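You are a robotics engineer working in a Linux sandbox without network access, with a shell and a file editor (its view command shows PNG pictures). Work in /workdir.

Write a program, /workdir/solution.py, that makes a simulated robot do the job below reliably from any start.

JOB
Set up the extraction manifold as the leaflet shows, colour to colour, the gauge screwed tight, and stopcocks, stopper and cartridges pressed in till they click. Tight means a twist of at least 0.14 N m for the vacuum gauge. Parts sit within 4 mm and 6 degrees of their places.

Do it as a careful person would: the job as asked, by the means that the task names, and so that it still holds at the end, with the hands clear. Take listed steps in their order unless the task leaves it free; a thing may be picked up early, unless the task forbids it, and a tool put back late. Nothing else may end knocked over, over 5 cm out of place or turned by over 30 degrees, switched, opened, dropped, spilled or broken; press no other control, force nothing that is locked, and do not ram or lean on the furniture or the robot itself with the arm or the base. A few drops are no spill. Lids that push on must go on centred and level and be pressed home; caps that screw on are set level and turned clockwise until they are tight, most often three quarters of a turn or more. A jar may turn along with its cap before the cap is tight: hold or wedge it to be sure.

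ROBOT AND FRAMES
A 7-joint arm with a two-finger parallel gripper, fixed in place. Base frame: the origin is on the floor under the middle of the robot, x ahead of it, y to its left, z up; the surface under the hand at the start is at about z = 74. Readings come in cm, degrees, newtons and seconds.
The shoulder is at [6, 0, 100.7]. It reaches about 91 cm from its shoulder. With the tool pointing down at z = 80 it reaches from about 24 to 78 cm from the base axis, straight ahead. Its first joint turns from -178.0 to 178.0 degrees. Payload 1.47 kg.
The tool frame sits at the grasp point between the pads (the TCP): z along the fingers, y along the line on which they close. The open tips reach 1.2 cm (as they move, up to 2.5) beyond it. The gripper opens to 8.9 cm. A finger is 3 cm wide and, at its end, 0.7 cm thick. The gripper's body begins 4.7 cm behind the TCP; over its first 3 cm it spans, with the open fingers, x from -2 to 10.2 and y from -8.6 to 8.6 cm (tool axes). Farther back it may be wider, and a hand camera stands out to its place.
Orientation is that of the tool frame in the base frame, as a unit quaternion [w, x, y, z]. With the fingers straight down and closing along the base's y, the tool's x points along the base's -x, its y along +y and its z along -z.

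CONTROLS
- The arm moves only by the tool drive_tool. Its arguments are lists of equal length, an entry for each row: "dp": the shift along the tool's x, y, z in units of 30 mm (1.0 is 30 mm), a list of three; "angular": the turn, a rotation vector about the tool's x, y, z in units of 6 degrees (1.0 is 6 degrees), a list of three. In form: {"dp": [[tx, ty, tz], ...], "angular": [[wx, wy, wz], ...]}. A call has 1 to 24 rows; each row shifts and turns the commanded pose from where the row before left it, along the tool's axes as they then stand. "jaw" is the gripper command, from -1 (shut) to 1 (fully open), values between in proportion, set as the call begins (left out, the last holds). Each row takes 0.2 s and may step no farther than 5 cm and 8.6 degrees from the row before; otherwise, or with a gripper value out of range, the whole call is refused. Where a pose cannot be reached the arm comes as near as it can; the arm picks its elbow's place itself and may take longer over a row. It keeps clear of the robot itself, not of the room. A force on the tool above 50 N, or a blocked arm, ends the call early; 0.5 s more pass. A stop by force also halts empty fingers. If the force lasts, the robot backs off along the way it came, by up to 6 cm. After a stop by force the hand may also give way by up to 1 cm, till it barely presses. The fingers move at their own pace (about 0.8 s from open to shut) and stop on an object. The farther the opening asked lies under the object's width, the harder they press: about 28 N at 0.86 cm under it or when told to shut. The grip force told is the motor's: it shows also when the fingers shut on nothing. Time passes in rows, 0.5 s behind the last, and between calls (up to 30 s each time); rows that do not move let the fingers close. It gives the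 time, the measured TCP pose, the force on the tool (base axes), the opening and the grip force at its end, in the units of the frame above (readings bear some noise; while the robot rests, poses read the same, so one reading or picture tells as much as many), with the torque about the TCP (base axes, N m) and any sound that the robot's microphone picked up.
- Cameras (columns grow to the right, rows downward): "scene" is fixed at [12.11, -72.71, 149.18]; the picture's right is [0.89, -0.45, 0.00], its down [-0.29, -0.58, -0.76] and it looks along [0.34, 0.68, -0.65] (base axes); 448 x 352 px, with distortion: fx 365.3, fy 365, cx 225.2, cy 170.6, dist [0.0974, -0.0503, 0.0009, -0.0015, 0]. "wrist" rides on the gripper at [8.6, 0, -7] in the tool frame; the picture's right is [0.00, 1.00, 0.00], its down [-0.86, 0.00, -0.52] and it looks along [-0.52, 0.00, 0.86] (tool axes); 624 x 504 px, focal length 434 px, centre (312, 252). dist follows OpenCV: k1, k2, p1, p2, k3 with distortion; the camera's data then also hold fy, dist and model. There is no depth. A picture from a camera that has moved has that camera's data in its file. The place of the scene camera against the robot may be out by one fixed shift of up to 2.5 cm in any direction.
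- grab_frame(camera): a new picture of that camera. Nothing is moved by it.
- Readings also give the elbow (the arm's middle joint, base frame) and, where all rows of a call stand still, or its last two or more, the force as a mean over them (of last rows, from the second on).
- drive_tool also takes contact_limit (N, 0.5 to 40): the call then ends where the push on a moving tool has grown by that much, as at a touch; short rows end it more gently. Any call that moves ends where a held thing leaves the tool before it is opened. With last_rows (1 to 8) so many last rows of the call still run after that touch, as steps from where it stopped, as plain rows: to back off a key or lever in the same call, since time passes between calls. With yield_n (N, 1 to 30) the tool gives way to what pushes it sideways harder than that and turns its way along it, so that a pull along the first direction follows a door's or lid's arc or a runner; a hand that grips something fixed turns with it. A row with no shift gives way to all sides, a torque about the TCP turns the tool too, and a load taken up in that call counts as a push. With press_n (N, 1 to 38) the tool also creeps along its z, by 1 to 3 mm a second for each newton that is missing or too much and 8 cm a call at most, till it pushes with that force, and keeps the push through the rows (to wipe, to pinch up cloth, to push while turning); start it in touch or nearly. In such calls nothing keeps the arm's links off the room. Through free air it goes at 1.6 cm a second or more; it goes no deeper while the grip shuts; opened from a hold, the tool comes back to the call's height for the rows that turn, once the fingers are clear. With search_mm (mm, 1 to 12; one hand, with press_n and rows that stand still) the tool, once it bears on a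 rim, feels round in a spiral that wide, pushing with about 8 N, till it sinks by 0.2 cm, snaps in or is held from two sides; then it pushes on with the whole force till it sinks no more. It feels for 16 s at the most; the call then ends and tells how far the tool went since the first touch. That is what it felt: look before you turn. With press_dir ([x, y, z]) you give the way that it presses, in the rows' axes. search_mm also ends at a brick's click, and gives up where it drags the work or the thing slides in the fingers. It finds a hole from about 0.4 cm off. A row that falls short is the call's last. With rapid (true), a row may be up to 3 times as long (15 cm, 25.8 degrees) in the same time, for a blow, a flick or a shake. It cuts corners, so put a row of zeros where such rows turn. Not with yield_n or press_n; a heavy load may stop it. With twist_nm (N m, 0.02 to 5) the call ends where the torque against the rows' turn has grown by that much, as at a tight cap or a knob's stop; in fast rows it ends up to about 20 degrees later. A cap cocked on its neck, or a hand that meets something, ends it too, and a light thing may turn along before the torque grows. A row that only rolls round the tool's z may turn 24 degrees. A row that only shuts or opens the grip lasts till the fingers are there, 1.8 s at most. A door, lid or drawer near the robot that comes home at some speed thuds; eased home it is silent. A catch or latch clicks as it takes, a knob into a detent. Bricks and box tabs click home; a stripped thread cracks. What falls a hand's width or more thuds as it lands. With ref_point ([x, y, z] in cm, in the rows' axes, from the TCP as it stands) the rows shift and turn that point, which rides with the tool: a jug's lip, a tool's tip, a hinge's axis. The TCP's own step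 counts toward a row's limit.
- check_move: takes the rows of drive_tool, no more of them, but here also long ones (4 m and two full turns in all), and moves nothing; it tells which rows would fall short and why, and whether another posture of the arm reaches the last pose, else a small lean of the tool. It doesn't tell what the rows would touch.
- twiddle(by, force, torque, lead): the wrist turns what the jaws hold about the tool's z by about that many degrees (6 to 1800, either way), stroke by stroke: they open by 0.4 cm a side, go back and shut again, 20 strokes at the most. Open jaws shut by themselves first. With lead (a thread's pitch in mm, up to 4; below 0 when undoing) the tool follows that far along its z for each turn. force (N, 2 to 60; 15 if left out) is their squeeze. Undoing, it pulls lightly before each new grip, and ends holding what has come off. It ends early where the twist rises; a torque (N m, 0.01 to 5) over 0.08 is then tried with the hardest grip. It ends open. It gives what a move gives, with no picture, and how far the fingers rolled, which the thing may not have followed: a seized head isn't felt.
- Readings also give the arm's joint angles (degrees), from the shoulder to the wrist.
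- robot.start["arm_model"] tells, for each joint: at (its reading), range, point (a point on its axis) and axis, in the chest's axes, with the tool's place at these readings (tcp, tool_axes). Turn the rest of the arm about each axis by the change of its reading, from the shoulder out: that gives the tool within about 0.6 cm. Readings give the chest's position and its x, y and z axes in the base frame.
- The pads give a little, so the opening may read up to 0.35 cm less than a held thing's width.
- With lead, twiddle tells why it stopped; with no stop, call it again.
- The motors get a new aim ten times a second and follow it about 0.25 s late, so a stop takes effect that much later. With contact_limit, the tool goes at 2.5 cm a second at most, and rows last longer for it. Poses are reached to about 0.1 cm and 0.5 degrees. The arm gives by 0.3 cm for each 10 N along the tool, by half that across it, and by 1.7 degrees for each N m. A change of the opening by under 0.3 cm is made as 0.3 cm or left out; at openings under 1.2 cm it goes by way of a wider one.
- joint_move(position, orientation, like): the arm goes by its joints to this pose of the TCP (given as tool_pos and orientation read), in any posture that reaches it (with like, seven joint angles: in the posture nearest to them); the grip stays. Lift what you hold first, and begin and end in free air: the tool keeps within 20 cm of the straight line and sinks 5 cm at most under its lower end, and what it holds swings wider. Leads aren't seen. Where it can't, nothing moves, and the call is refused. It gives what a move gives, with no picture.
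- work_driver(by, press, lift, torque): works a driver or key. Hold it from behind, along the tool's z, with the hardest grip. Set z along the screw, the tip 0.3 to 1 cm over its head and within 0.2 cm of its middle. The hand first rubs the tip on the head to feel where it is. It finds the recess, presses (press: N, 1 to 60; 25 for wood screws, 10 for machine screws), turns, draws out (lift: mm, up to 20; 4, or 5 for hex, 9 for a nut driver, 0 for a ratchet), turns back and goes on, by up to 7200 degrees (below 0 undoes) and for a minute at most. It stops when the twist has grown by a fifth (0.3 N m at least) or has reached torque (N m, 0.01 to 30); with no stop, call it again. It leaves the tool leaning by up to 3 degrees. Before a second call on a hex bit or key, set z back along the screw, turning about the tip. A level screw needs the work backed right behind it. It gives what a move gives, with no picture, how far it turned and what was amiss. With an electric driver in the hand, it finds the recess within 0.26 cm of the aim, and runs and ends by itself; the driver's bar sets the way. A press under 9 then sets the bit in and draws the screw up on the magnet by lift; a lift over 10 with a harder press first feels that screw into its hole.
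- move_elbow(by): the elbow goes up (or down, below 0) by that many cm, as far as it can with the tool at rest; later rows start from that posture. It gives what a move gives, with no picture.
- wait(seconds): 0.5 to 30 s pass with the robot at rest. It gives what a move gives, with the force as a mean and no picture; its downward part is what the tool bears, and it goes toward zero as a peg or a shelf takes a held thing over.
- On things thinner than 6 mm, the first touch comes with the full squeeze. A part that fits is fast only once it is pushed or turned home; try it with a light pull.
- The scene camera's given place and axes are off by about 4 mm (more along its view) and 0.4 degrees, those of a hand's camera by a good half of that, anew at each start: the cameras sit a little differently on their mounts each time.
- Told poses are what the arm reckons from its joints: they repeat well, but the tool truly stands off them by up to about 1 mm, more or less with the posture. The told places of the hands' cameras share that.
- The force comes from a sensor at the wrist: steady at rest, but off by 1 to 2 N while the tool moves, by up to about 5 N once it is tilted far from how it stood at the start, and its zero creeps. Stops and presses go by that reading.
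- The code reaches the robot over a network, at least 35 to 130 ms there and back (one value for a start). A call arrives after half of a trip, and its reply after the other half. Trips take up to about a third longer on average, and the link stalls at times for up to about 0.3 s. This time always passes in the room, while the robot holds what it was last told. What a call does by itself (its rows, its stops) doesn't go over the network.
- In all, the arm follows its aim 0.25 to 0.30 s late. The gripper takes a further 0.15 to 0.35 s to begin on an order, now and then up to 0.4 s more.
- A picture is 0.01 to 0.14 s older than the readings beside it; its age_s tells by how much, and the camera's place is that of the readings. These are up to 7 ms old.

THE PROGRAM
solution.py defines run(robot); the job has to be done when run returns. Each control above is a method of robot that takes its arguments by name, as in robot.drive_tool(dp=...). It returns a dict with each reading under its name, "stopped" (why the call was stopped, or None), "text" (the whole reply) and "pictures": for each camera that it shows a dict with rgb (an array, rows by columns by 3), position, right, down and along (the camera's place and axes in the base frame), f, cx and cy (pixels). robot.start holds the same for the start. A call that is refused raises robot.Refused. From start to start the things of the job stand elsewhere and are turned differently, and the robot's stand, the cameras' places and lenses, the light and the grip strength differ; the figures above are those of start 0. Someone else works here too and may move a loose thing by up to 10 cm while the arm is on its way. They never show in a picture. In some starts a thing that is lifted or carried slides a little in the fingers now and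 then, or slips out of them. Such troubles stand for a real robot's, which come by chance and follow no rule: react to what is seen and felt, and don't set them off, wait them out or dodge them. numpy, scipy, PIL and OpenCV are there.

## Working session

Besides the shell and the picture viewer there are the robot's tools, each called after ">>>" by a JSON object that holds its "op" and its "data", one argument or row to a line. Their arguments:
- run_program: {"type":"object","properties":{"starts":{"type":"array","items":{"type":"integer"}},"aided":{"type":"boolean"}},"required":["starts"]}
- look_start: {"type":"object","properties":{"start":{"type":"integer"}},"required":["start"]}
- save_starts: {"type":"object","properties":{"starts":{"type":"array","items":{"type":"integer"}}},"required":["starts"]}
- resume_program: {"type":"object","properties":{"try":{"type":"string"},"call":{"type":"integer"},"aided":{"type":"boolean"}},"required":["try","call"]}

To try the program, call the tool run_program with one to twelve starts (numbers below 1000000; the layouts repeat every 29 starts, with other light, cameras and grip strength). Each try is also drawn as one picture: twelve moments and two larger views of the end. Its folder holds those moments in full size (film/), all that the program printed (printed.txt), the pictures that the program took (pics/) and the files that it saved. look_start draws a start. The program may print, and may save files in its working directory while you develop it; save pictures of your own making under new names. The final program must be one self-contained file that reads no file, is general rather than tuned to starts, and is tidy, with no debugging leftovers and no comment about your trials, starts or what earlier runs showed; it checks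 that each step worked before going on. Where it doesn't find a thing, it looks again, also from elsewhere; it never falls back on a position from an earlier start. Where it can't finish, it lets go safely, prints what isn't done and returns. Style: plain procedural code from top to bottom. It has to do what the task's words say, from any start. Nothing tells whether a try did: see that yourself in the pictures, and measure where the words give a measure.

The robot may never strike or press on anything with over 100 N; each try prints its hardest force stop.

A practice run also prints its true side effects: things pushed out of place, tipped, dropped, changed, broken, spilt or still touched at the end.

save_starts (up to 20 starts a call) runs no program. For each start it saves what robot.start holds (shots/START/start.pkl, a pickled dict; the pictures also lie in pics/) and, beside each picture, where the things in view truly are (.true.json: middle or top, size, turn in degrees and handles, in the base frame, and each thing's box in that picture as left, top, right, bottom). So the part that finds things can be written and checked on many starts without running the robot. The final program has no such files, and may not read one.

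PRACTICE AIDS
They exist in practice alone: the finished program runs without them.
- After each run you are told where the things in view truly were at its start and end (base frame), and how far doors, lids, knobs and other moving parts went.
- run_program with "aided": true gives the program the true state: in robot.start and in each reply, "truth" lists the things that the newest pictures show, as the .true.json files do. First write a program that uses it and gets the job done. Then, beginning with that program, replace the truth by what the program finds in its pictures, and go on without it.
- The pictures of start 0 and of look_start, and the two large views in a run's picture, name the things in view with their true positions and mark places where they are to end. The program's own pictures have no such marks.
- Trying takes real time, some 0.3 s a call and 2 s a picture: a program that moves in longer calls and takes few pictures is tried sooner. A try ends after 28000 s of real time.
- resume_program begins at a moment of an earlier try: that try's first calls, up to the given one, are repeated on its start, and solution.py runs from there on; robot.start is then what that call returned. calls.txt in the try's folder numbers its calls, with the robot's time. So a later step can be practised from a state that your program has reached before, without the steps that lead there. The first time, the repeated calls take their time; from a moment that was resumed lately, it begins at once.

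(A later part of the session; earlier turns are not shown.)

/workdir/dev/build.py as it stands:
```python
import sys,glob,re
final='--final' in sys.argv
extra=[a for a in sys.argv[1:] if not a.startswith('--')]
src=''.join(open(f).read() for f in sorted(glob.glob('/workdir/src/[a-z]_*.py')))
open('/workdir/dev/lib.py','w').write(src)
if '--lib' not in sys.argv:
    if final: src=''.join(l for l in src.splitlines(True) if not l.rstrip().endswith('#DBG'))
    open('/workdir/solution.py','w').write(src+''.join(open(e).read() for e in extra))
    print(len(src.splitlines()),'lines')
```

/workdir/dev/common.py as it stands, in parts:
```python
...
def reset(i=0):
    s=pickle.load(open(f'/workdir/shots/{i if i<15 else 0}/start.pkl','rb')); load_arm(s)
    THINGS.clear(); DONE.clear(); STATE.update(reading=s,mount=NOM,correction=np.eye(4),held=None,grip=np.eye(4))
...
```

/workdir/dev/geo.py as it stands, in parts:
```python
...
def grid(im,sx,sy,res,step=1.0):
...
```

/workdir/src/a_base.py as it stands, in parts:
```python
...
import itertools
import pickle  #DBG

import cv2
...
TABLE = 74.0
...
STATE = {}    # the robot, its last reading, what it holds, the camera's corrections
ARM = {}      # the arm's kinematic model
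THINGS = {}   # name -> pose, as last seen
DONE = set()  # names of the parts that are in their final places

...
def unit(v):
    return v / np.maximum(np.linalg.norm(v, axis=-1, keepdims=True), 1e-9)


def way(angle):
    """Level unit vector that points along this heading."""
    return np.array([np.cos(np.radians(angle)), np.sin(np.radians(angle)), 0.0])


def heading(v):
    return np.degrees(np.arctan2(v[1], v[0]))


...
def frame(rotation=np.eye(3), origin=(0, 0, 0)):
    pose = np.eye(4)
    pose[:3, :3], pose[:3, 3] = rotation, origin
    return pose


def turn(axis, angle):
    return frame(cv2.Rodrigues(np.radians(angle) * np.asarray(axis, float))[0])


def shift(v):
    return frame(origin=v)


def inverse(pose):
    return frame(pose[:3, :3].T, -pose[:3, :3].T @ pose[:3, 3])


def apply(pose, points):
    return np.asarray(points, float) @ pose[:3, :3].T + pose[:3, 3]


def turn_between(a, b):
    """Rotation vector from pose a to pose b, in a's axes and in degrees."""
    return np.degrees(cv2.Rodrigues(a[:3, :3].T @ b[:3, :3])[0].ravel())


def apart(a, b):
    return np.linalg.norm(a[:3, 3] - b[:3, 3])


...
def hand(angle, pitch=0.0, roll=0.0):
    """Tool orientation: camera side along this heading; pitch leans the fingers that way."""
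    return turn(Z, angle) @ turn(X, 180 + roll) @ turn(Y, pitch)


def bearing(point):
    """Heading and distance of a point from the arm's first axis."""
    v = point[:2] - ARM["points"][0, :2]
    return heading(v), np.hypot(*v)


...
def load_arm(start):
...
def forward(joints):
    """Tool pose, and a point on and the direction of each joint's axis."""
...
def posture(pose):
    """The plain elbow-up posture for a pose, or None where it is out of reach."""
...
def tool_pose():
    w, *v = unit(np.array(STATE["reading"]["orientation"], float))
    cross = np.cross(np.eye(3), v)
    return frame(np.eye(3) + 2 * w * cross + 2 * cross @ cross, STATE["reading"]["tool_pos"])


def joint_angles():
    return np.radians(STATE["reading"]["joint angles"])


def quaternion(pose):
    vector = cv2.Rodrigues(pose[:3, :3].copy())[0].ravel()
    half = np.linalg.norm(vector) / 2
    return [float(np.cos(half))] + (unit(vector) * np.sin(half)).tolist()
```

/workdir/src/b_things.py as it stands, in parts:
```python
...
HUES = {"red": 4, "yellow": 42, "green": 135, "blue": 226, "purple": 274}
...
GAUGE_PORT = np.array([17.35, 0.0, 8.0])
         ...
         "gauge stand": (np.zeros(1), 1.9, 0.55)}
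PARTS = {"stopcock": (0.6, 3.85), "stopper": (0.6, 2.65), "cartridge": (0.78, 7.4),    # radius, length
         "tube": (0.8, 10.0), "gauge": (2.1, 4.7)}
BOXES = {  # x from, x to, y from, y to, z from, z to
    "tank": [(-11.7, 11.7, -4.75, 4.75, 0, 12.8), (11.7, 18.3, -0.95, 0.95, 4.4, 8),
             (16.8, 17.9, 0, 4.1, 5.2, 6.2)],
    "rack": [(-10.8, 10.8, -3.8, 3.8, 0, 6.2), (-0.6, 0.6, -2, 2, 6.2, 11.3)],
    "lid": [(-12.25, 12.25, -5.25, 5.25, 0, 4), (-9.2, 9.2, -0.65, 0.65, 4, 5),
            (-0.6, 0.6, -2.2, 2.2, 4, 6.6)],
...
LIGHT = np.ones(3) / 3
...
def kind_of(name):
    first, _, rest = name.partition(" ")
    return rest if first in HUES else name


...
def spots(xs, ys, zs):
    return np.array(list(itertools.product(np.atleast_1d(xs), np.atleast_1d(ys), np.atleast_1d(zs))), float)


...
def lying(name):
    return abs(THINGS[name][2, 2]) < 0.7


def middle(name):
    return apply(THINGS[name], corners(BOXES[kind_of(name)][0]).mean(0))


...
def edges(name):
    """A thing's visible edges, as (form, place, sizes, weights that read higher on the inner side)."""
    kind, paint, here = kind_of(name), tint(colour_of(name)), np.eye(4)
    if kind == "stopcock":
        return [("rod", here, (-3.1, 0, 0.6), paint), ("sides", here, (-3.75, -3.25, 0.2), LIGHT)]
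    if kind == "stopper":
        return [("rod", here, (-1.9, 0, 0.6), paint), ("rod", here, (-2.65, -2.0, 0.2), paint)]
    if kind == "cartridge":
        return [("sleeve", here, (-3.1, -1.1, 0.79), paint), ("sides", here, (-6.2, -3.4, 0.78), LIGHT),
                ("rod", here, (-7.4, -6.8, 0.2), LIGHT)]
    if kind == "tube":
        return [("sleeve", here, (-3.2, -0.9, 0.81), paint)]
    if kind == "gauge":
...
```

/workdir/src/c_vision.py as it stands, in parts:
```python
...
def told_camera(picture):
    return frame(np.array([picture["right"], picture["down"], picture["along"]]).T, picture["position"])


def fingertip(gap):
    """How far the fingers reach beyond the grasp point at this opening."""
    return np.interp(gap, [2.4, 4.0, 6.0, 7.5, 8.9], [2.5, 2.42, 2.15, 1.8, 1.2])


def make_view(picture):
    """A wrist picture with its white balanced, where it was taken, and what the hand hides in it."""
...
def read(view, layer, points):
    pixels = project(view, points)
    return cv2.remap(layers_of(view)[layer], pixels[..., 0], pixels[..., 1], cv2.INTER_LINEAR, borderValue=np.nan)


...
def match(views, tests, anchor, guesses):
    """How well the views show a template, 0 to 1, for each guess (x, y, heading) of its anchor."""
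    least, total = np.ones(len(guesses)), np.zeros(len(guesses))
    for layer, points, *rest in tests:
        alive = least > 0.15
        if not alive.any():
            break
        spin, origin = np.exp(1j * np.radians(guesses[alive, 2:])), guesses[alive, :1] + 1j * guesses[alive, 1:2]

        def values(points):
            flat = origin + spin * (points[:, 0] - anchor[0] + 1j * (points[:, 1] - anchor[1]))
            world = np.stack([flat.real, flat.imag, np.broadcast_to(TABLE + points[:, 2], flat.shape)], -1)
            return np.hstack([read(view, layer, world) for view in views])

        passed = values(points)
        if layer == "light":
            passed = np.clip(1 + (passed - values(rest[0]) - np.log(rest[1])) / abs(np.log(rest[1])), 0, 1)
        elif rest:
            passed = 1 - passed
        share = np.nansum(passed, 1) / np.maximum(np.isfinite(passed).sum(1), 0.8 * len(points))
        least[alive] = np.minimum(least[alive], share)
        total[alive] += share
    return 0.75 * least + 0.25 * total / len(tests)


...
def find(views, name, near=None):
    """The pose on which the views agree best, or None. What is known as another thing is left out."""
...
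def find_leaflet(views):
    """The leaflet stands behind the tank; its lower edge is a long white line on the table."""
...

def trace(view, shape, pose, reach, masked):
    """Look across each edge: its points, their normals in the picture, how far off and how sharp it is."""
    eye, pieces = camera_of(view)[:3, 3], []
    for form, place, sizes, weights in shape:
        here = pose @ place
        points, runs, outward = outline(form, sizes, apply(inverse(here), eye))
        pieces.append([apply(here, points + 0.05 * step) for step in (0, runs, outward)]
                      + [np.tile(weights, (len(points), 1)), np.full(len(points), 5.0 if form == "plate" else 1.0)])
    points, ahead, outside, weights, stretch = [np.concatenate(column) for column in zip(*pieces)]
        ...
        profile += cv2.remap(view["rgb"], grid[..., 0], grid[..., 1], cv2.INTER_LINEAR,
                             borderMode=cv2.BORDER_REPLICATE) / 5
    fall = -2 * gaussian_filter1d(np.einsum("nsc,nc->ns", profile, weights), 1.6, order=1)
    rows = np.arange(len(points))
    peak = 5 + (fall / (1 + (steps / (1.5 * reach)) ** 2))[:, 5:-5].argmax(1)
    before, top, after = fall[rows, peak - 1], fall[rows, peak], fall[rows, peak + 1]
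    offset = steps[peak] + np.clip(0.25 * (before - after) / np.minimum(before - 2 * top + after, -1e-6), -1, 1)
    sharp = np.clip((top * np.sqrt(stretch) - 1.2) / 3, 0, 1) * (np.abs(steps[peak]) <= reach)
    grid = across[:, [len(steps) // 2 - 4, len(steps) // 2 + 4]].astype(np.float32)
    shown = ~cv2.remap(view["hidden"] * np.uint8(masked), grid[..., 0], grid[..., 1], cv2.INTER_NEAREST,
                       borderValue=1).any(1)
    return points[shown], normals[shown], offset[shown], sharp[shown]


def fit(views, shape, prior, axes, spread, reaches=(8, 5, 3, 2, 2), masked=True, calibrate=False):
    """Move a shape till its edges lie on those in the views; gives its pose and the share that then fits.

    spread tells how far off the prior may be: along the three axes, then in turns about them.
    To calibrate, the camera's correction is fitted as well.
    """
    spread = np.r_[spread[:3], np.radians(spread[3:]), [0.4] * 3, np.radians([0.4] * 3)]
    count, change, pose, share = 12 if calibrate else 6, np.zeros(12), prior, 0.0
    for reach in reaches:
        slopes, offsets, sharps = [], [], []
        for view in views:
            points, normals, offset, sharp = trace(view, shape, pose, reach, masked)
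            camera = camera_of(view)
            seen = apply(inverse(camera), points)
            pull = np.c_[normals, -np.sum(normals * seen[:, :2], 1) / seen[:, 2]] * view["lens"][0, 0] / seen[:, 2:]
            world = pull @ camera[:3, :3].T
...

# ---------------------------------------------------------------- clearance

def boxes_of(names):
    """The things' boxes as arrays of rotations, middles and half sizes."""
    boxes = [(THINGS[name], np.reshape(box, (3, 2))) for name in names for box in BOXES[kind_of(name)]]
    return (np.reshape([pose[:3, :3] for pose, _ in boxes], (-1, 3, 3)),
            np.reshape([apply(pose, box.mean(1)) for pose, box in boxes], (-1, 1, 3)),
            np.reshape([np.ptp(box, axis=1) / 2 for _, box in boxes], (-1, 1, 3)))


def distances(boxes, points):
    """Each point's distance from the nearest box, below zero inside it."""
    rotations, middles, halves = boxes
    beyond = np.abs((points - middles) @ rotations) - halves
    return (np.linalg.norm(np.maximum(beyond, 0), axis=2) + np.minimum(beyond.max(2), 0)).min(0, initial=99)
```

```bash
cd /workdir && python - <<'EOF'
p='src/a_base.py'; s=open(p).read()
s=s.replace('''DONE = set()  # names''','''ON = {}       # name -> the thing that it stands in or on, unless that is the table
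DONE = set()  # names''')
s=s.replace("import pickle  #DBG\n","import pickle, time  #DBG\n")
open(p,'w').write(s)

p='src/c_vision.py'; s=open(p).read()
s=s.replace("passed = np.clip(1 + (passed - values(rest[0]) - np.log(rest[1])) / abs(np.log(rest[1])), 0, 1)","passed = np.clip(1 + (passed - values(rest[0]) - np.log(rest[1])) / abs(0.5 * np.log(rest[1])), 0, 1)")
s=s.replace("0.8 * len(points))","0.9 * len(points))")
s=s.replace('''def trace(view, shape, pose, reach, masked):''','''def behind_body(points, eye, low, radius):
    """Which points a part's own round body hides from the eye, all in the part's frame."""
    rays = points[:, None] + unit(eye - points)[:, None] * np.arange(0.1, 3, 0.15)[:, None]
    return ((np.hypot(rays[..., 0], rays[..., 1]) < radius - 0.04) & (rays[..., 2] > low) & (rays[..., 2] < 0)).any(1)


def trace(view, name, shape, pose, reach):''')
s=s.replace('''    grid = across[:, [len(steps) // 2 - 4, len(steps) // 2 + 4]].astype(np.float32)
    shown = ~cv2.remap(view["hidden"] * np.uint8(masked), grid[..., 0], grid[..., 1], cv2.INTER_NEAREST,
                       borderValue=1).any(1)
''','''    grid = across[:, [len(steps) // 2 - 4, len(steps) // 2 + 4]].astype(np.float32)
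    shown = ~cv2.remap(view["hidden"] * np.uint8(name != STATE["held"]), grid[..., 0], grid[..., 1],
                       cv2.INTER_NEAREST, borderValue=1).any(1)
    if kind_of(name) in PARTS:
        radius, body, _ = PARTS[kind_of(name)]
        shown &= ~behind_body(apply(inverse(pose), points), apply(inverse(pose), eye), -body, radius)
''')
s=s.replace("def fit(views, shape, prior, axes, spread, reaches=(8, 5, 3, 2, 2), masked=True, calibrate=False):","def fit(views, name, prior, axes, spread, reaches=(8, 5, 3, 2, 2), calibrate=False):")
s=s.replace("Move a shape till its edges","Move a thing till its edges")
s=s.replace("trace(view, shape, pose, reach, masked)","trace(view, name, shape, pose, reach)")
s=s.replace("    count, change, pose, share = 12","    shape = edges(name)\n    count, change, pose, share = 12")
s=s.replace('''

# ---------------------------------------------------------------- clearance
''','''

def handle_side(views, name, pose):
    """A stopcock's pose, spun about its axis so that knob and handle are where the views show them."""
    def backing(guess):
        traces = [trace(view, name, edges(name)[-2:], guess, 3) for view in views]
        return sum(np.sum(sharp * (np.abs(offset) < 2.5) - 0.4) for _, _, offset, sharp in traces)

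    return max((pose @ turn(Z, spin) for spin in range(0, 360, 12)), key=backing)


def move_to(name, pose):
    """Note a thing's new pose; what stands on it goes along."""
    for rider in [rider for rider, base in ON.items() if base == name]:
        move_to(rider, pose @ inverse(THINGS[name]) @ THINGS[rider])
    THINGS[name] = pose


def measure(views, name, least=0.45):
    """Make a thing's pose exact from its edges; tells whether enough of them were found."""
    pose, kind = THINGS[name], kind_of(name)
    if name == STATE["held"]:
        across = unit(np.cross(pose[:3, 2], np.cross(views[0]["tool"][:3, 1], pose[:3, 2])))
        if abs(across @ views[0]["tool"][:3, 1]) < 0.7:
            return True
        axes = np.array([np.cross(across, pose[:3, 2]), across, pose[:3, 2]]).T
        spread = (0.06, 0.05, 0.4, 1, 1.5, 15) if kind in PARTS else (1, 0.2, 0.5, 2, 8, 2)
    elif kind in PARTS and lying(name):
        axes, spread = turn(Z, heading(pose[:3, 2]))[:3, :3], (0.5, 0.5, 0.08, 15, 1.5, 10)
    else:
        axes, spread = np.eye(3), (0.5, 0.5, 0.08, 0.3, 0.3, 15 if kind in PARTS else 3)
    fitted, share = fit(views, name, pose, axes, np.array(spread, float))
    note(f"measure {name} {share:.2f} d{((fitted - pose)[:3, 3] @ axes).round(2)} r{(pose[:3, :3] @ turn_between(pose, fitted) @ axes).round(1)}")  #DBG
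    if share > least:
        move_to(name, fitted)
        if name == STATE["held"]:
            STATE["grip"] = inverse(views[0]["tool"]) @ fitted
    return share > least


# ---------------------------------------------------------------- clearance
''')
s+='''

def hand_points(gap):
    """Points all over the hand in the tool frame, each with the room that it needs."""
    tip, half = fingertip(gap), gap / 2
    fingers = np.vstack([spots(np.linspace(-1.6, 1.6, 5), [half, half + 0.7], tip - np.array([0, 0.8, 1.8, 3])),
                         spots([-0.8, 0, 0.8], half + 1.3, tip - np.array([0.9, 1.8, 3]))])
    knuckle = 5.0 + 0.36 * gap
    body = np.vstack([spots([-1.4, 1.4], [half + 0.4, half + 2.0], tip - 4.2),
                      spots([-1.4, 1.4], (half + 2.0 + knuckle) / 2, tip - 5.8),
                      spots([-1.6, 1.6], knuckle, [-5.2, -7.5]),
                      spots([-2.0, 0.6, 3.2], [1.2, 3.0, 4.8], [-5.2, -7.6, -10, -12.5, -15]),
                      spots(-5.1, 1.2, [-8.8, -11.6]), spots([5.5, 8.2, 10.5], 1.0, [-6.9, -9.5])])
    points = np.r_[fingers, body]
    room = np.r_[np.full(len(fingers), 0.15), np.full(len(body), 1.0)]
    return np.r_[points, points * (1, -1, 1)], np.r_[room, room]


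def arm_points(joints):
    """Balls that cover the wrist and the forearm: their middles and radii."""
    tool, points, axes = forward(joints)
    forearm = unit(points[3] - points[5])
    balls = [(apply(tool, (0, 0, z)), 5.0) for z in (-17, -21, -25, -28)]
    balls += [(points[5] + forearm * back + axes[5] * side, 5.2) for back in (0, 6, 12) for side in (-4.5, 0, 4.5)]
    balls += [(points[5] + forearm * back, 7.5) for back in (18, 24, 30)]
    return [np.array(column) for column in zip(*balls)]


def load_points(name):
    """Points all over a thing's boxes, in its own frame."""
    return np.vstack([spots(*[np.linspace(low, high, 2 + int((high - low) / 2.5))
                              for low, high in np.reshape(box, (3, 2))]) for box in BOXES[kind_of(name)]])


def surroundings(*leave_out):
    return boxes_of([name for name in THINGS if name not in leave_out and name != STATE["held"]])


def room_for(boxes, points, needs=0.0):
    return np.min(np.minimum(distances(boxes, points), points[:, 2] - TABLE + 0.2) - needs)


def clearance(boxes, pose, gap, load=None, joints=None):
    """The room left round hand, arm and load with the tool at this pose; -9 if it cannot go there."""
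    points, needs = hand_points(gap)
    room = room_for(boxes, apply(pose, points), needs)
    if load is not None:
        room = min(room, room_for(boxes, apply(pose, load)))
    if joints is None and room > -1:
        joints = posture(pose)
    return -9.0 if joints is None else min(room, room_for(boxes, *arm_points(joints)))
'''
open(p,'w').write(s)

p='src/b_things.py'; s=open(p).read()
s=s.replace('''PARTS = {"stopcock": (0.6, 3.85), "stopper": (0.6, 2.65), "cartridge": (0.78, 7.4),    # radius, length
         "tube": (0.8, 10.0), "gauge": (2.1, 4.7)}''','''PARTS = {"stopcock": (0.6, 3.1, 3.85), "stopper": (0.6, 1.9, 2.65),    # radius, body's length, whole length
         "cartridge": (0.78, 6.4, 7.4), "tube": (0.8, 9.0, 10.0), "gauge": (2.1, 2.3, 4.7)}''')
s=s.replace('''    "tank": [(-11.7, 11.7, -4.75, 4.75, 0, 12.8), (11.7, 18.3, -0.95, 0.95, 4.4, 8),
             (16.8, 17.9, 0, 4.1, 5.2, 6.2)],''','''    "tank": [(-11.7, 11.7, -4.75, 4.75, 0, 0.8), (11.7, 18.3, -0.95, 0.95, 4.4, 8), (16.8, 17.9, 0, 4.1, 5.2, 6.2),
             (-11.7, 11.7, -4.75, -4.15, 0, 12.8), (-11.7, 11.7, 4.15, 4.75, 0, 12.8),
             (-11.7, -11.1, -4.75, 4.75, 0, 12.8), (11.1, 11.7, -4.75, 4.75, 0, 12.8)],
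    "walls": [(-99, 99, 0, 50, 0, 99)],''')
s=s.replace('''        return [("rod", here, (-3.1, 0, 0.6), paint), ("sides", here, (-3.75, -3.25, 0.2), LIGHT)]''','''        return [("rod", here, (-3.1, 0, 0.6), paint), ("sides", here, (-3.75, -3.25, 0.2), LIGHT),
                ("ring", here, (0.3,), -paint),
                ("rod", shift((0, 0, -2.0)) @ turn(Y, -90), (0.55, 0.8, 0.35), LIGHT - paint / 2),
                ("rod", shift((1.08, 0, 0)), (-2.55, -0.95, 0.16), LIGHT - paint / 2)]''')
open(p,'w').write(s)
EOF
cat > src/d_motion.py <<'EOF'


# ---------------------------------------------------------------- moving

OPEN = 3.0    # with this much room all round, the arm may swing by its joints
STILL = [[0.0, 0.0, 0.0]]


def note(text):  #DBG
    STATE.setdefault("log", []).append(f"{STATE.get('calls', 0)} t{STATE['reading']['t']:.0f} {text}")  #DBG
    if "robot" in STATE: open("log.txt", "a").write(STATE["log"][-1] + "\n")  #DBG
  #DBG
  #DBG
def order(control, **arguments):
    """Give the robot an order, listen for a click, and notice if the load has slipped out."""
    reply = STATE["reading"] = getattr(STATE["robot"], control)(**arguments)
    STATE["calls"] = STATE.get("calls", 0) + 1  #DBG
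    if reply.get("stopped") or reply.get("heard"): note(f"{control}: {str(reply.get('stopped'))[:60]} heard {reply.get('heard')} F{reply['ft_force']} at {reply['tool_pos']}")  #DBG
    STATE["clicked"] |= "snap" in str(reply.get("heard"))
    name = STATE["held"]
    if name:
        THINGS[name] = tool_pose() @ STATE["grip"]
        if reply["finger_gap"] < 0.4 * STATE["width"]:
            STATE["held"] = None
            THINGS[name][2, 3] = TABLE + 1
            raise RuntimeError(f"the {name} slipped out of the fingers")
    return reply


def set_jaws(gap):
    if abs(gap - STATE["reading"]["finger_gap"]) > 0.25:
        order("drive_tool", dp=STILL, angular=STILL, jaw=float(np.clip(gap / 4.44 - 1, -1, 1)))


def follow(poses, **options):
    """Drive the tool through these poses, one for each row; tells whether it got to the end."""
    for first in range(0, len(poses), 24):
        chain = [tool_pose()] + poses[first:first + 24]
        steps = [inverse(a) @ b for a, b in zip(chain, chain[1:])]
        if order("drive_tool", dp=[(step[:3, 3] / 3).tolist() for step in steps],
                 angular=[(turn_between(np.eye(4), step) / 6).tolist() for step in steps], **options)["stopped"]:
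            return False
    return True


def line(start, end, step):
    spin = turn_between(start, end)
    count = int(max(apart(start, end) / step, np.linalg.norm(spin) / 5)) + 1
    return [shift((end - start)[:3, 3] * share) @ start @ turn(spin, share)
            for share in np.arange(1, count + 1) / count]


def glide(goal, step=1.5, **options):
    return follow(line(tool_pose(), goal, step), **options)


def settle(goal, point=(0, 0, 2)):
    """Go to a pose nearby and correct it till this point of the tool is truly there."""
    for _ in range(3):
        if not glide(goal, 0.5, contact_limit=6):
            return False
        if np.linalg.norm(apply(tool_pose(), point) - apply(goal, point)) < 0.05:
            break
    return True


def room_at(boxes, pose, joints=None):
    load = apply(STATE["grip"], load_points(STATE["held"])) if STATE["held"] else None
    return clearance(boxes, pose, STATE["reading"]["finger_gap"], load, joints)


def way_out(boxes, pose):
    """The nearest pose in the open to which a straight line leads from here, or the roomiest such."""
    first = room_at(boxes, pose)
    inward, back = -way(bearing(pose[:3, 3])[0]), -pose[:3, 2]
    ends = [(min(first, OPEN), 0, pose)]
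    for cost, direction in enumerate([Z, Z + back, back, Z + inward, Z + 3 * inward] * int(first < OPEN)):
        for length in range(1, 25):
            end = shift(unit(direction) * length) @ pose
            room = room_at(boxes, end)
            if room < min(first, 0.3) - 0.3 or room == -9 and length > 2:
                break
            ends.append((min(room, OPEN), -length - 2 * cost, end))
            if room >= OPEN:
                break
    return max(ends, key=lambda end: end[:2])[2]


def raised(pose, height):
    """The pose higher up, and as much nearer the robot as the arm needs; or None."""
    inward = -way(bearing(pose[:3, 3])[0])
    options = (shift(Z * height + inward * nearer) @ pose for nearer in (0, 3, 6, 10, 15, 20, -5))
    return next((option for option in options if posture(option) is not None), None)


def swing(start, end):
    """The postures on the way from one to the other, a few degrees apart."""
    return np.linspace(start, end, 2 + int(np.degrees(np.abs(end - start).max()) / 3))[1:]


def plan_swings(boxes, goal):
    """Postures that lead clear of everything from the present one to the goal, or None."""
    here, start, end = tool_pose(), joint_angles(), posture(goal)
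    needed = min(OPEN - 1, room_at(boxes, here, start) - 0.3, room_at(boxes, goal, end) - 0.3)
    hubs = [shift(ARM["points"][0] * (1, 1, 0) + way(angle) * 45 + Z * 112) @ hand(angle)
            for angle in (bearing(here[:3, 3])[0], bearing(goal[:3, 3])[0])]
    routes = [[]]
    for extra in (2, 6, 12, 20):
        top = max(here[2, 3], goal[2, 3]) + extra
        over = [raised(pose, top - pose[2, 3]) for pose in (here, goal)]
        routes += [over[:1], over[1:], over]
    for route in routes + [[over[0], *hubs, over[1]], hubs]:
        stops = [None if pose is None else posture(pose) for pose in route] + [end]
        if all(stop is not None for stop in stops) and all(
                room_at(boxes, forward(joints)[0], joints) > needed
                for a, b in zip([start] + stops, stops) for joints in swing(a, b)):
            return list(zip(route + [goal], stops))
    return None


def travel(goal):
    """Go out into the open, swing over, and come in to the goal along a straight line."""
    boxes = surroundings()
    if room_at(boxes, goal) < -0.5:
        raise RuntimeError("there is no room for the hand")
    near = apart(tool_pose(), goal) < 16 and np.linalg.norm(turn_between(tool_pose(), goal)) < 20
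    needed = min(1.0, room_at(boxes, tool_pose(), joint_angles()) - 0.2, room_at(boxes, goal) - 0.2)
    if not (near and all(room_at(boxes, pose) > needed for pose in line(tool_pose(), goal, 1.5))):
        out = way_out(boxes, tool_pose())
        if apart(out, tool_pose()) > 0.5 and not glide(out, contact_limit=12):
            raise RuntimeError("the hand met something on its way out")
        swings = plan_swings(boxes, way_out(boxes, goal))
        if swings is None:
            raise RuntimeError("there is no clear way for the arm")
        for pose, joints in swings:
            try:
                arrived = not order("joint_move", position=pose[:3, 3].tolist(), orientation=quaternion(pose),
                                    like=np.degrees(joints).tolist())["stopped"]
            except STATE["robot"].Refused as error:
                note(f"refused {str(error)[:150]}")  #DBG
                path = [forward(step)[0] for step in swing(joint_angles(), joints)[:-1]] + [pose]
                arrived = follow([part for a, b in zip([tool_pose()] + path, path) for part in line(a, b, 3)])
            if not arrived:
                raise RuntimeError("the arm was stopped on its way")
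    guard = {"contact_limit": 8} if room_at(boxes, goal) < OPEN else {}
    if apart(tool_pose(), goal) > 0.3 and not glide(goal, **guard):
        raise RuntimeError("the hand met something on its way in")


# ---------------------------------------------------------------- looking

SURVEYED = ["lid", "rack", "tank", "leaflet", "cartridge stand", "tube stand", "stopcock stand",
            *[f"{colour} {kind}" for kind in ("cartridge", "stopcock") for colour in HUES],
            "gauge", "gauge stand", "stopper"]


def look():
    order("wait", seconds=0.5)
    picture = STATE["robot"].grab_frame(camera="wrist")["pictures"]["wrist"]
    STATE["calls"] += 1  #DBG
    pickle.dump(dict(picture={k: v for k, v in picture.items() if k != "rgb"}, things=THINGS, on=ON, done=DONE, reading={k: v for k, v in STATE["reading"].items() if k not in ("pictures", "truth", "text")}, state={k: v for k, v in STATE.items() if k not in ("robot", "reading", "log", "found")}), open(f"v{STATE['calls']:04d}.pkl", "wb"))  #DBG
    return make_view(picture)


def viewpoint(point, distance, orientation, above):
    """The tool pose that shows a point this many degrees above the middle of the picture."""
    camera = orientation @ STATE["mount"]
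    sight = camera[:3, :3] @ [0, -np.sin(np.radians(above)), np.cos(np.radians(above))]
    return shift(point - distance * sight - camera[:3, 3]) @ orientation


def look_at(name, point, distance, tilts=(0, 15, -15, 30), turns=(0, 45, -45, 90, -90)):
    """A view of a point of this thing from above, as near to the first choices as there is room for."""
    boxes, blinds = surroundings(), surroundings(name, *riders_of(name), *bases_of(name))
    angle = bearing(point)[0]
    if STATE["held"]:
        poses = [viewpoint(point, distance + more, turn(Z, spin) @ frame(tool_pose()[:3, :3]), 22)
                 for more in (0, 5, 10, 15) for spin in (0, 30, -30, 60, -60, 90, -90)]
    else:
        poses = [viewpoint(point, distance + more, hand(angle + spin, 25 + tilt), 6)
                 for more in (0, 4, 8, 14) for tilt in tilts for spin in turns]
    for margin in (1.0, -9.0):
        for pose in poses:
            sight = np.linspace(point + 2 * Z, (pose @ STATE["mount"])[:3, 3], 30)
            if distances(blinds, sight).min() > margin and room_at(boxes, pose) > 1.5:
                travel(pose)
                return look()
    raise RuntimeError(f"there is no place from which to see the {name}")


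def riders_of(name):
    return [one for rider, base in ON.items() if base == name for one in [rider] + riders_of(rider)]


def bases_of(name):
    return [ON[name]] + bases_of(ON[name]) if name in ON else []


def overview(angle, outer):
    """A view from high up over the table's outer or inner half at this bearing."""
    orientation = hand(angle, 45 if outer else 20)
    eye = ARM["points"][0] * (1, 1, 0) + way(angle) * (55 if outer else 47) + Z * (TABLE + 41)
    travel(shift(eye - apply(orientation, STATE["mount"][:3, 3])) @ orientation)
    return look()


def survey(names, offset=0.0):
    """Look over the whole table and note where these things are."""
    views = [overview(angle + offset, outer) for outer, angle in
             ((0, 46), (0, 23), (0, 0), (1, 0), (1, 23), (1, 46))]
    tank = THINGS["tank"] if "tank" in THINGS else find(views, "tank")
    facing = 23.0 if tank is None else heading(tank[:3, 1])
    left = [angle + offset for angle in (69, 92, 115) if angle + offset < facing + 72]
    right = [angle + offset for angle in (-23, -46, -69) if angle + offset > facing - 66]
    stations = ([(1, angle) for angle in left] + [(0, angle) for angle in left[::-1] + right]
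                + [(1, angle) for angle in right[::-1] if angle > facing - 52])
    views += [overview(angle, outer) for outer, angle in stations]
    for name in names:
        pose = find(views, name) if name != "leaflet" else find_leaflet(views) if "tank" in THINGS else None
        if pose is not None:
            THINGS[name] = pose
    return views
EOF
cat > /tmp/tail.py <<'EOF'
def run(robot):
    STATE.update(robot=robot, reading=robot.start, held=None, grip=np.eye(4), correction=np.eye(4), clicked=False)
    load_arm(robot.start)
    STATE["mount"] = inverse(tool_pose()) @ told_camera(robot.start["pictures"]["wrist"])
    survey(SURVEYED)
    print('missing',[n for n in SURVEYED if n not in THINGS], STATE['calls'])
    note('survey done')
    try:
        name='stopcock stand'
        for spin,tilt in ((0,0),(70,-15),(110,15),(-70,-15),(-110,15),(0,-25),(0,25)):
            look_at(name,THINGS[name][:3,3]+Z*1.6,23,(tilt,tilt/2,0),(spin,spin*.7,spin*.4))
        note('cal done')
        for name,z,d in (('tank',10,30),('tank',10,24),('rack',6,26),('lid',4,26)):
            look_at(name,THINGS[name][:3,3]+Z*z,d,turns=(0,45,-45) if d!=24 else (60,-60,0))
        look_at('tank',apply(THINGS['tank'],GAUGE_PORT),20)
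        look_at('tube stand',THINGS['tube stand'][:3,3]+Z*7,24,(-25,-15,25))
        look_at('tube stand',THINGS['tube stand'][:3,3]+Z*7,24,(25,15,-25),(-40,40,0))
        for name in ('gauge','stopper','yellow stopcock','blue stopcock','purple cartridge','green cartridge'):
            if name in THINGS: note(name); look_at(name,middle(name),22)
    except Exception as e: print('ERR',repr(e))
EOF
python dev/build.py /tmp/tail.py && cd dev && python - <<'EOF'
from common import *
reset(0); THINGS.update(pickle.load(open('/tmp/things0.pkl','rb')))
b=surroundings(); p=shift([45,20,100])@hand(20,10)
t=time.time()
for i in range(50): c=clearance(b,p,3)
print(c,(time.time()-t)/50, len(hand_points(3)[0]))
q=posture(p); t=time.time()
for i in range(50): c=clearance(b,p,3,None,q)
print(c,(time.time()-t)/50)
STATE['reading']=dict(STATE['reading'])
t=time.time(); print([np.degrees(j).round() for _,j in plan_swings(b,p)],time.time()-t)
EOF
```

```text
976 lines
11.97500979930597 0.0016009283065795898 224
11.97500979930597 0.0010075950622558593
[array([ 28., -14.,  -0., 129.,  -2.,  55.,   9.])] 0.11364412307739258
```

>>> {"op": "run_program", "data": {
  "starts": [0,1,3,4,7,9,10,12]
}}

```text
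start 0: the program ran to its end; ended at 122 s after 95 calls; force stops 0; side effects: none; picture: runs/013_start0/film.png
truly, at the start (base frame, cm): collection rack middle [51.0, 44.6, 79.6], turned -91.0 degrees; manifold lid middle [71.1, 50.6, 77.3], turned -31.0 degrees; red collection tube middle [39.2, 45.8, 79.5], turned -95.0 degrees; yellow collection tube middle [40.1, 55.9, 79.5], turned -95.0 degrees; green collection tube middle [38.9, 42.4, 79.5], turned -95.0 degrees; blue collection tube middle [39.8, 52.5, 79.5], turned -95.0 degrees; purple collection tube middle [39.5, 49.2, 79.5], turned -95.0 degrees; red stopcock middle [82.5, -18.0, 74.7], turned 9.0 degrees; red extraction cartridge middle [39.9, -37.4, 74.9], turned 130.0 degrees; yellow stopcock middle [36.8, -9.0, 74.5], turned -139.0 degrees; yellow extraction cartridge middle [71.7, 12.3, 74.9], turned -1.0 degrees; green stopcock middle [42.4, -6.8, 74.5], turned -6.0 degrees; green extraction cartridge middle [42.2, 7.0, 74.9], turned -167.0 degrees; blue stopcock middle [65.6, -2.2, 74.5], turned -133.0 degrees; blue extraction cartridge middle [47.9, 15.3, 74.9], turned 104.0 degrees; purple stopcock middle [73.5, -2.4, 74.5], turned -120.0 degrees
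truly, at the end (base frame, cm): manifold lid middle [71.1, 50.6, 77.3], turned -31.0 degrees; red stopcock middle [82.5, -18.0, 74.7], turned 9.0 degrees; red extraction cartridge middle [39.9, -37.4, 74.9], turned 130.0 degrees; yellow stopcock middle [36.8, -9.0, 74.5], turned -139.0 degrees; yellow extraction cartridge middle [71.7, 12.3, 74.9], turned -1.0 degrees; green stopcock middle [42.4, -6.8, 74.5], turned -6.0 degrees; green extraction cartridge middle [42.2, 7.0, 74.9], turned -167.0 degrees; blue stopcock middle [65.6, -2.2, 74.5], turned -133.0 degrees; blue extraction cartridge middle [47.9, 15.3, 74.9], turned 104.0 degrees; purple stopcock middle [73.5, -2.4, 74.5], turned -120.0 degrees; purple extraction cartridge middle [51.0, -0.5, 74.9], turned 107.0 degrees; blanking stopper middle [35.4, 0.1, 74.6], turned 152.0 degrees; vacuum gauge middle [37.8, -28.9, 76.3], turned -46.0 degrees; gauge stand middle [40.5, -15.0, 74.9], turned -90.0 degrees; vacuum tank middle [57.0, 14.2, 80.4], turned -90.0 degrees; stopcock stand middle [51.0, -18.5, 74.8], turned -90.0 degrees
missing [] 33

start 1: the program ran to its end; ended at 127 s after 100 calls; force stops 0; side effects: none; picture: runs/013_start1/film.png
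truly, at the start (base frame, cm): collection rack middle [40.6, 31.4, 79.6], turned -93.0 degrees; manifold lid middle [55.9, 32.6, 77.3], turned -107.0 degrees; red collection tube middle [31.7, 27.2, 79.5], turned -88.0 degrees; yellow collection tube middle [31.4, 37.4, 79.5], turned -88.0 degrees; green collection tube middle [31.8, 23.8, 79.5], turned -88.0 degrees; blue collection tube middle [31.5, 34.0, 79.5], turned -88.0 degrees; purple collection tube middle [31.6, 30.6, 79.5], turned -88.0 degrees; red stopcock middle [59.2, 4.2, 74.7], turned -143.0 degrees; red extraction cartridge middle [62.4, -24.3, 74.9], turned 90.0 degrees; yellow stopcock middle [39.6, -3.9, 74.5], turned 2.0 degrees; yellow extraction cartridge middle [71.9, -30.3, 74.9], turned -123.0 degrees; green stopcock middle [33.1, -45.7, 74.5], turned 45.0 degrees; green extraction cartridge middle [23.0, -37.9, 74.8], turned -73.0 degrees; blue stopcock middle [55.5, -8.0, 74.5], turned 15.0 degrees; blue extraction cartridge middle [60.5, -15.9, 74.9], turned -34.0 degrees; purple stopcock middle [26.9, -6.0, 74.5], turned 79.0 degrees
truly, at the end (base frame, cm): collection rack middle [40.6, 31.4, 79.6], turned -93.0 degrees; manifold lid middle [55.9, 32.6, 77.3], turned -107.0 degrees; red collection tube middle [31.7, 27.2, 79.5], turned -88.0 degrees; yellow collection tube middle [31.4, 37.4, 79.5], turned -88.0 degrees; green collection tube middle [31.8, 23.8, 79.5], turned -88.0 degrees; blue collection tube middle [31.5, 34.0, 79.5], turned -88.0 degrees; purple collection tube middle [31.6, 30.6, 79.5], turned -88.0 degrees; red stopcock middle [59.2, 4.2, 74.7], turned -143.0 degrees; red extraction cartridge middle [62.4, -24.3, 74.9], turned 90.0 degrees; yellow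 stopcock middle [39.6, -3.9, 74.5], turned 2.0 degrees; yellow extraction cartridge middle [71.9, -30.3, 74.9], turned -123.0 degrees; green stopcock middle [33.1, -45.7, 74.5], turned 45.0 degrees; green extraction cartridge middle [23.0, -37.9, 74.8], turned -73.0 degrees; blue stopcock middle [55.5, -8.0, 74.5], turned 15.0 degrees; blue extraction cartridge middle [60.5, -15.9, 74.9], turned -34.0 degrees; purple stopcock middle [26.9, -6.0, 74.5], turned 79.0 degrees
missing [] 33

start 3: the program ran to its end; ended at 125 s after 98 calls; force stops 0; side effects: none; picture: runs/013_start3/film.png
truly, at the start (base frame, cm): collection rack middle [45.0, 39.4, 79.6], turned -92.0 degrees; manifold lid middle [60.3, 39.6, 77.3], turned -86.0 degrees; red collection tube middle [36.0, 32.9, 79.5], turned -85.0 degrees; yellow collection tube middle [35.2, 43.1, 79.5], turned -85.0 degrees; green collection tube middle [36.3, 29.5, 79.5], turned -85.0 degrees; blue collection tube middle [35.5, 39.7, 79.5], turned -85.0 degrees; purple collection tube middle [35.8, 36.3, 79.5], turned -85.0 degrees; red stopcock middle [64.9, 2.2, 74.7], turned 158.0 degrees; red extraction cartridge middle [70.1, -19.9, 74.9], turned -39.0 degrees; yellow stopcock middle [46.4, -13.7, 74.5], turned 76.0 degrees; yellow extraction cartridge middle [32.7, -40.5, 74.9], turned -47.0 degrees; green stopcock middle [41.7, -23.9, 74.5], turned -16.0 degrees; green extraction cartridge middle [37.4, -16.6, 74.9], turned -128.0 degrees; blue stopcock middle [35.7, 5.8, 74.5], turned -160.0 degrees; blue extraction cartridge middle [62.6, -5.7, 74.9], turned 11.0 degrees; purple stopcock middle [61.4, -14.0, 74.5], turned -13.0 degrees
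truly, at the end (base frame, cm): collection rack middle [45.0, 39.4, 79.6], turned -92.0 degrees; manifold lid middle [60.3, 39.6, 77.3], turned -86.0 degrees; red collection tube middle [36.0, 32.9, 79.5], turned -85.0 degrees; yellow collection tube middle [35.2, 43.1, 79.5], turned -85.0 degrees; green collection tube middle [36.3, 29.5, 79.5], turned -85.0 degrees; blue collection tube middle [35.5, 39.7, 79.5], turned -85.0 degrees; purple collection tube middle [35.8, 36.3, 79.5], turned -85.0 degrees; red stopcock middle [64.9, 2.2, 74.7], turned 158.0 degrees; red extraction cartridge middle [70.1, -19.9, 74.9], turned -39.0 degrees; yellow stopcock middle [46.4, -13.7, 74.5], turned 76.0 degrees; green stopcock middle [41.7, -23.9, 74.5], turned -16.0 degrees; green extraction cartridge middle [37.4, -16.6, 74.9], turned -128.0 degrees; blue stopcock middle [35.7, 5.8, 74.5], turned -160.0 degrees; blue extraction cartridge middle [62.6, -5.7, 74.9], turned 11.0 degrees; purple stopcock middle [61.4, -14.0, 74.5], turned -13.0 degrees; purple extraction cartridge middle [30.5, -11.7, 74.9], turned 178.0 degrees
missing [] 36

start 4: the program ran to its end; ended at 122 s after 98 calls; force stops 0; side effects: none; picture: runs/013_start4/film.png
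truly, at the start (base frame, cm): collection rack middle [48.6, 59.0, 79.6], turned -101.0 degrees; manifold lid middle [69.5, 47.3, 77.3], turned -22.0 degrees; red collection tube middle [33.1, 39.5, 79.5], turned -83.0 degrees; yellow collection tube middle [31.9, 49.7, 79.5], turned -83.0 degrees; green collection tube middle [33.5, 36.1, 79.5], turned -83.0 degrees; blue collection tube middle [32.3, 46.3, 79.5], turned -83.0 degrees; purple collection tube middle [32.7, 42.9, 79.5], turned -83.0 degrees; red stopcock middle [41.2, -33.0, 74.7], turned 159.0 degrees; red extraction cartridge middle [68.9, -13.4, 74.9], turned -89.0 degrees; yellow stopcock middle [74.5, -20.2, 74.5], turned 150.0 degrees; yellow extraction cartridge middle [52.1, -11.0, 75.5], turned 54.0 degrees; green stopcock middle [68.0, 15.3, 74.5], turned 10.0 degrees; green extraction cartridge middle [36.1, -9.2, 74.9], turned 37.0 degrees; blue stopcock middle [47.0, -40.7, 74.5], turned 168.0 degrees; blue extraction cartridge middle [34.1, -30.8, 74.9], turned -20.0 degrees; purple extraction cartridge middle [62.6, -8.7, 74.9], turned 137.0 degrees
truly, at the end (base frame, cm): collection rack middle [48.6, 59.0, 79.6], turned -101.0 degrees; manifold lid middle [69.5, 47.3, 77.3], turned -22.0 degrees; red collection tube middle [33.1, 39.5, 79.5], turned -83.0 degrees; yellow collection tube middle [31.9, 49.7, 79.5], turned -83.0 degrees; green collection tube middle [33.5, 36.1, 79.5], turned -83.0 degrees; blue collection tube middle [32.3, 46.3, 79.5], turned -83.0 degrees; purple collection tube middle [32.7, 42.9, 79.5], turned -83.0 degrees; red extraction cartridge middle [68.9, -13.4, 74.9], turned -89.0 degrees; yellow stopcock middle [74.5, -20.2, 74.5], turned 150.0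 degrees; yellow extraction cartridge middle [52.1, -11.0, 75.5], turned 54.0 degrees; green stopcock middle [68.0, 15.3, 74.5], turned 10.0 degrees; green extraction cartridge middle [36.1, -9.2, 74.9], turned 37.0 degrees; purple stopcock middle [62.5, -43.0, 74.5], turned 63.0 degrees; purple extraction cartridge middle [62.6, -8.7, 74.9], turned 137.0 degrees; blanking stopper middle [37.2, -26.0, 74.6], turned 172.0 degrees; vacuum gauge middle [41.5, 3.1, 76.3], turned -139.0 degrees
missing [] 36

start 7: the program ran to its end; ended at 124 s after 97 calls; force stops 0; side effects: none; picture: runs/013_start7/film.png
truly, at the start (base frame, cm): collection rack middle [40.6, 21.9, 79.6], turned -86.0 degrees; manifold lid middle [65.9, 49.7, 77.3], turned -76.0 degrees; red collection tube middle [42.8, 44.1, 79.5], turned -64.0 degrees; yellow collection tube middle [38.4, 53.3, 79.5], turned -64.0 degrees; green collection tube middle [44.3, 41.0, 79.5], turned -64.0 degrees; blue collection tube middle [39.8, 50.2, 79.5], turned -64.0 degrees; purple collection tube middle [41.3, 47.1, 79.5], turned -64.0 degrees; red stopcock middle [66.5, 18.6, 74.7], turned -67.0 degrees; red extraction cartridge middle [74.3, -16.9, 74.9], turned 177.0 degrees; yellow stopcock middle [52.0, -20.3, 74.7], turned -131.0 degrees; yellow extraction cartridge middle [39.7, -7.0, 74.9], turned -15.0 degrees; green stopcock middle [72.3, -24.9, 74.5], turned -15.0 degrees; green extraction cartridge middle [64.8, -8.6, 74.9], turned -35.0 degrees; blue stopcock middle [43.8, -39.6, 74.5], turned -74.0 degrees; blue extraction cartridge middle [34.4, -2.4, 74.9], turned -179.0 degrees; purple stopcock middle [31.2, 6.2, 74.5], turned -105.0 degrees
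truly, at the end (base frame, cm): collection rack middle [40.6, 21.9, 79.6], turned -86.0 degrees; manifold lid middle [65.9, 49.7, 77.3], turned -76.0 degrees; red collection tube middle [42.8, 44.1, 79.5], turned -64.0 degrees; yellow collection tube middle [38.4, 53.3, 79.5], turned -64.0 degrees; green collection tube middle [44.3, 41.0, 79.5], turned -64.0 degrees; blue collection tube middle [39.8, 50.2, 79.5], turned -64.0 degrees; purple collection tube middle [41.3, 47.1, 79.5], turned -64.0 degrees; red stopcock middle [66.5, 18.6, 74.7], turned -67.0 degrees; red extraction cartridge middle [74.3, -16.9, 74.9], turned 177.0 degrees; yellow stopcock middle [52.0, -20.3, 74.7], turned -131.0 degrees; yellow extraction cartridge middle [39.7, -7.0, 74.9], turned -15.0 degrees; green stopcock middle [72.3, -24.9, 74.5], turned -15.0 degrees; green extraction cartridge middle [64.8, -8.6, 74.9], turned -35.0 degrees; blue stopcock middle [43.8, -39.6, 74.5], turned -74.0 degrees; blue extraction cartridge middle [34.4, -2.4, 74.9], turned -179.0 degrees; purple stopcock middle [31.2, 6.2, 74.5], turned -105.0 degrees
missing [] 36

start 9: the program ran to its end; ended at 125 s after 99 calls; force stops 0; side effects: none; picture: runs/013_start9/film.png
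truly, at the start (base frame, cm): collection rack middle [47.1, 37.6, 79.6], turned -93.0 degrees; manifold lid middle [61.7, 39.9, 77.3], turned -89.0 degrees; red collection tube middle [35.4, 30.5, 79.5], turned -90.0 degrees; yellow collection tube middle [35.3, 40.7, 79.5], turned -90.0 degrees; green collection tube middle [35.4, 27.1, 79.5], turned -90.0 degrees; blue collection tube middle [35.4, 37.3, 79.5], turned -90.0 degrees; purple collection tube middle [35.4, 33.9, 79.5], turned -90.0 degrees; red stopcock middle [30.4, 4.0, 74.7], turned 82.0 degrees; red extraction cartridge middle [51.4, -20.9, 74.9], turned 177.0 degrees; yellow stopcock middle [52.4, -47.6, 74.5], turned 59.0 degrees; yellow extraction cartridge middle [67.6, -20.3, 74.9], turned -94.0 degrees; green stopcock middle [63.2, -7.5, 74.5], turned -115.0 degrees; green extraction cartridge middle [71.4, -41.3, 74.9], turned 117.0 degrees; blue stopcock middle [41.5, -42.5, 74.7], turned -110.0 degrees; blue extraction cartridge middle [50.9, -27.6, 74.9], turned -18.0 degrees; purple stopcock middle [75.6, -32.2, 74.5], turned 121.0 degrees
truly, at the end (base frame, cm): collection rack middle [47.1, 37.6, 79.6], turned -93.0 degrees; manifold lid middle [61.7, 39.9, 77.3], turned -89.0 degrees; red collection tube middle [35.4, 30.5, 79.5], turned -90.0 degrees; yellow collection tube middle [35.3, 40.7, 79.5], turned -90.0 degrees; green collection tube middle [35.4, 27.1, 79.5], turned -90.0 degrees; blue collection tube middle [35.4, 37.3, 79.5], turned -90.0 degrees; purple collection tube middle [35.4, 33.9, 79.5], turned -90.0 degrees; red stopcock middle [30.4, 4.0, 74.7], turned 82.0 degrees; red extraction cartridge middle [51.4, -20.9, 74.9], turned 177.0 degrees; yellow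 stopcock middle [52.4, -47.6, 74.5], turned 59.0 degrees; yellow extraction cartridge middle [67.6, -20.3, 74.9], turned -94.0 degrees; green stopcock middle [63.2, -7.5, 74.5], turned -115.0 degrees; green extraction cartridge middle [71.4, -41.3, 74.9], turned 117.0 degrees; blue stopcock middle [41.5, -42.5, 74.7], turned -110.0 degrees; blue extraction cartridge middle [50.9, -27.6, 74.9], turned -18.0 degrees; purple stopcock middle [75.6, -32.2, 74.5], turned 121.0 degrees
missing [] 36

start 10: the program ran to its end; ended at 122 s after 98 calls; force stops 0; side effects: none; picture: runs/013_start10/film.png
truly, at the start (base frame, cm): collection rack middle [49.4, 45.8, 79.6], turned -78.0 degrees; manifold lid middle [65.8, 48.8, 77.3], turned 75.0 degrees; red collection tube middle [35.2, 37.0, 79.5], turned -92.0 degrees; yellow collection tube middle [35.6, 47.2, 79.5], turned -92.0 degrees; green collection tube middle [35.1, 33.6, 79.5], turned -92.0 degrees; blue collection tube middle [35.5, 43.8, 79.5], turned -92.0 degrees; purple collection tube middle [35.3, 40.4, 79.5], turned -92.0 degrees; red stopcock middle [40.6, -37.8, 74.7], turned -27.0 degrees; red extraction cartridge middle [38.5, 1.2, 74.9], turned 100.0 degrees; yellow stopcock middle [40.5, -8.6, 74.5], turned 117.0 degrees; yellow extraction cartridge middle [58.0, -39.1, 74.9], turned -46.0 degrees; green stopcock middle [41.1, 9.5, 74.5], turned 98.0 degrees; green extraction cartridge middle [68.5, 13.9, 74.9], turned 57.0 degrees; blue stopcock middle [48.8, -41.2, 74.5], turned -27.0 degrees; blue extraction cartridge middle [34.0, -11.0, 74.9], turned -70.0 degrees; purple stopcock middle [51.6, -13.4, 74.5], turned -98.0 degrees
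truly, at the end (base frame, cm): collection rack middle [49.4, 45.8, 79.6], turned -78.0 degrees; manifold lid middle [65.8, 48.8, 77.3], turned 75.0 degrees; red collection tube middle [35.2, 37.0, 79.5], turned -92.0 degrees; yellow collection tube middle [35.6, 47.2, 79.5], turned -92.0 degrees; green collection tube middle [35.1, 33.6, 79.5], turned -92.0 degrees; blue collection tube middle [35.5, 43.8, 79.5], turned -92.0 degrees; purple collection tube middle [35.3, 40.4, 79.5], turned -92.0 degrees; red extraction cartridge middle [38.5, 1.2, 74.9], turned 100.0 degrees; yellow stopcock middle [40.5, -8.6, 74.5], turned 117.0 degrees; green stopcock middle [41.1, 9.5, 74.5], turned 98.0 degrees; green extraction cartridge middle [68.5, 13.9, 74.9], turned 57.0 degrees; blue extraction cartridge middle [34.0, -11.0, 74.9], turned -70.0 degrees; purple stopcock middle [51.6, -13.4, 74.5], turned -98.0 degrees; purple extraction cartridge middle [62.3, -5.4, 74.9], turned 85.0 degrees; vacuum gauge middle [37.5, -29.5, 76.3], turned -53.0 degrees; vacuum tank middle [52.0, 9.2, 80.4], turned -90.0 degrees
missing [] 36

start 12: the program ran to its end; ended at 105 s after 79 calls; force stops 0; side effects: none; picture: runs/013_start12/film.png
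truly, at the start (base frame, cm): collection rack middle [9.1, 62.6, 79.6], turned -47.0 degrees; manifold lid middle [21.6, 77.8, 77.3], turned 58.0 degrees; red collection tube middle [6.0, 47.4, 79.5], turned -48.0 degrees; yellow collection tube middle [-0.8, 55.0, 79.5], turned -48.0 degrees; green collection tube middle [8.3, 44.9, 79.5], turned -48.0 degrees; blue collection tube middle [1.5, 52.5, 79.5], turned -48.0 degrees; purple collection tube middle [3.8, 49.9, 79.5], turned -48.0 degrees; red stopcock middle [42.7, 22.7, 74.5], turned -51.0 degrees; red extraction cartridge middle [35.0, 30.7, 74.9], turned -88.0 degrees; yellow stopcock middle [39.6, 14.8, 74.5], turned -125.0 degrees; yellow extraction cartridge middle [68.9, 3.4, 74.9], turned -69.0 degrees; green extraction cartridge middle [77.0, 39.9, 74.9], turned -88.0 degrees; blue stopcock middle [56.3, -2.8, 74.5], turned 25.0 degrees; blue extraction cartridge middle [27.7, 23.7, 74.9], turned -43.0 degrees; purple stopcock middle [65.3, 36.3, 74.5], turned 124.0 degrees; purple extraction cartridge middle [56.9, 38.5, 74.9], turned -74.0 degrees
truly, at the end (base frame, cm): collection rack middle [9.1, 62.6, 79.6], turned -47.0 degrees; manifold lid middle [21.6, 77.8, 77.3], turned 58.0 degrees; red collection tube middle [6.0, 47.4, 79.5], turned -48.0 degrees; yellow collection tube middle [-0.8, 55.0, 79.5], turned -48.0 degrees; green collection tube middle [8.3, 44.9, 79.5], turned -48.0 degrees; blue collection tube middle [1.5, 52.5, 79.5], turned -48.0 degrees; red stopcock middle [42.7, 22.7, 74.5], turned -51.0 degrees; red extraction cartridge middle [35.0, 30.7, 74.9], turned -88.0 degrees; yellow stopcock middle [39.6, 14.8, 74.5], turned -125.0 degrees; yellow extraction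 cartridge middle [68.9, 3.4, 74.9], turned -69.0 degrees; green extraction cartridge middle [77.0, 39.9, 74.9], turned -88.0 degrees; blue stopcock middle [56.3, -2.8, 74.5], turned 25.0 degrees; blue extraction cartridge middle [27.7, 23.7, 74.9], turned -43.0 degrees; purple stopcock middle [65.3, 36.3, 74.5], turned 124.0 degrees; purple extraction cartridge middle [56.9, 38.5, 74.9], turned -74.0 degrees; vacuum gauge middle [51.6, 46.0, 76.3], turned -12.0 degrees
missing [] 36
ERR RuntimeError('the arm was stopped on its way')
```

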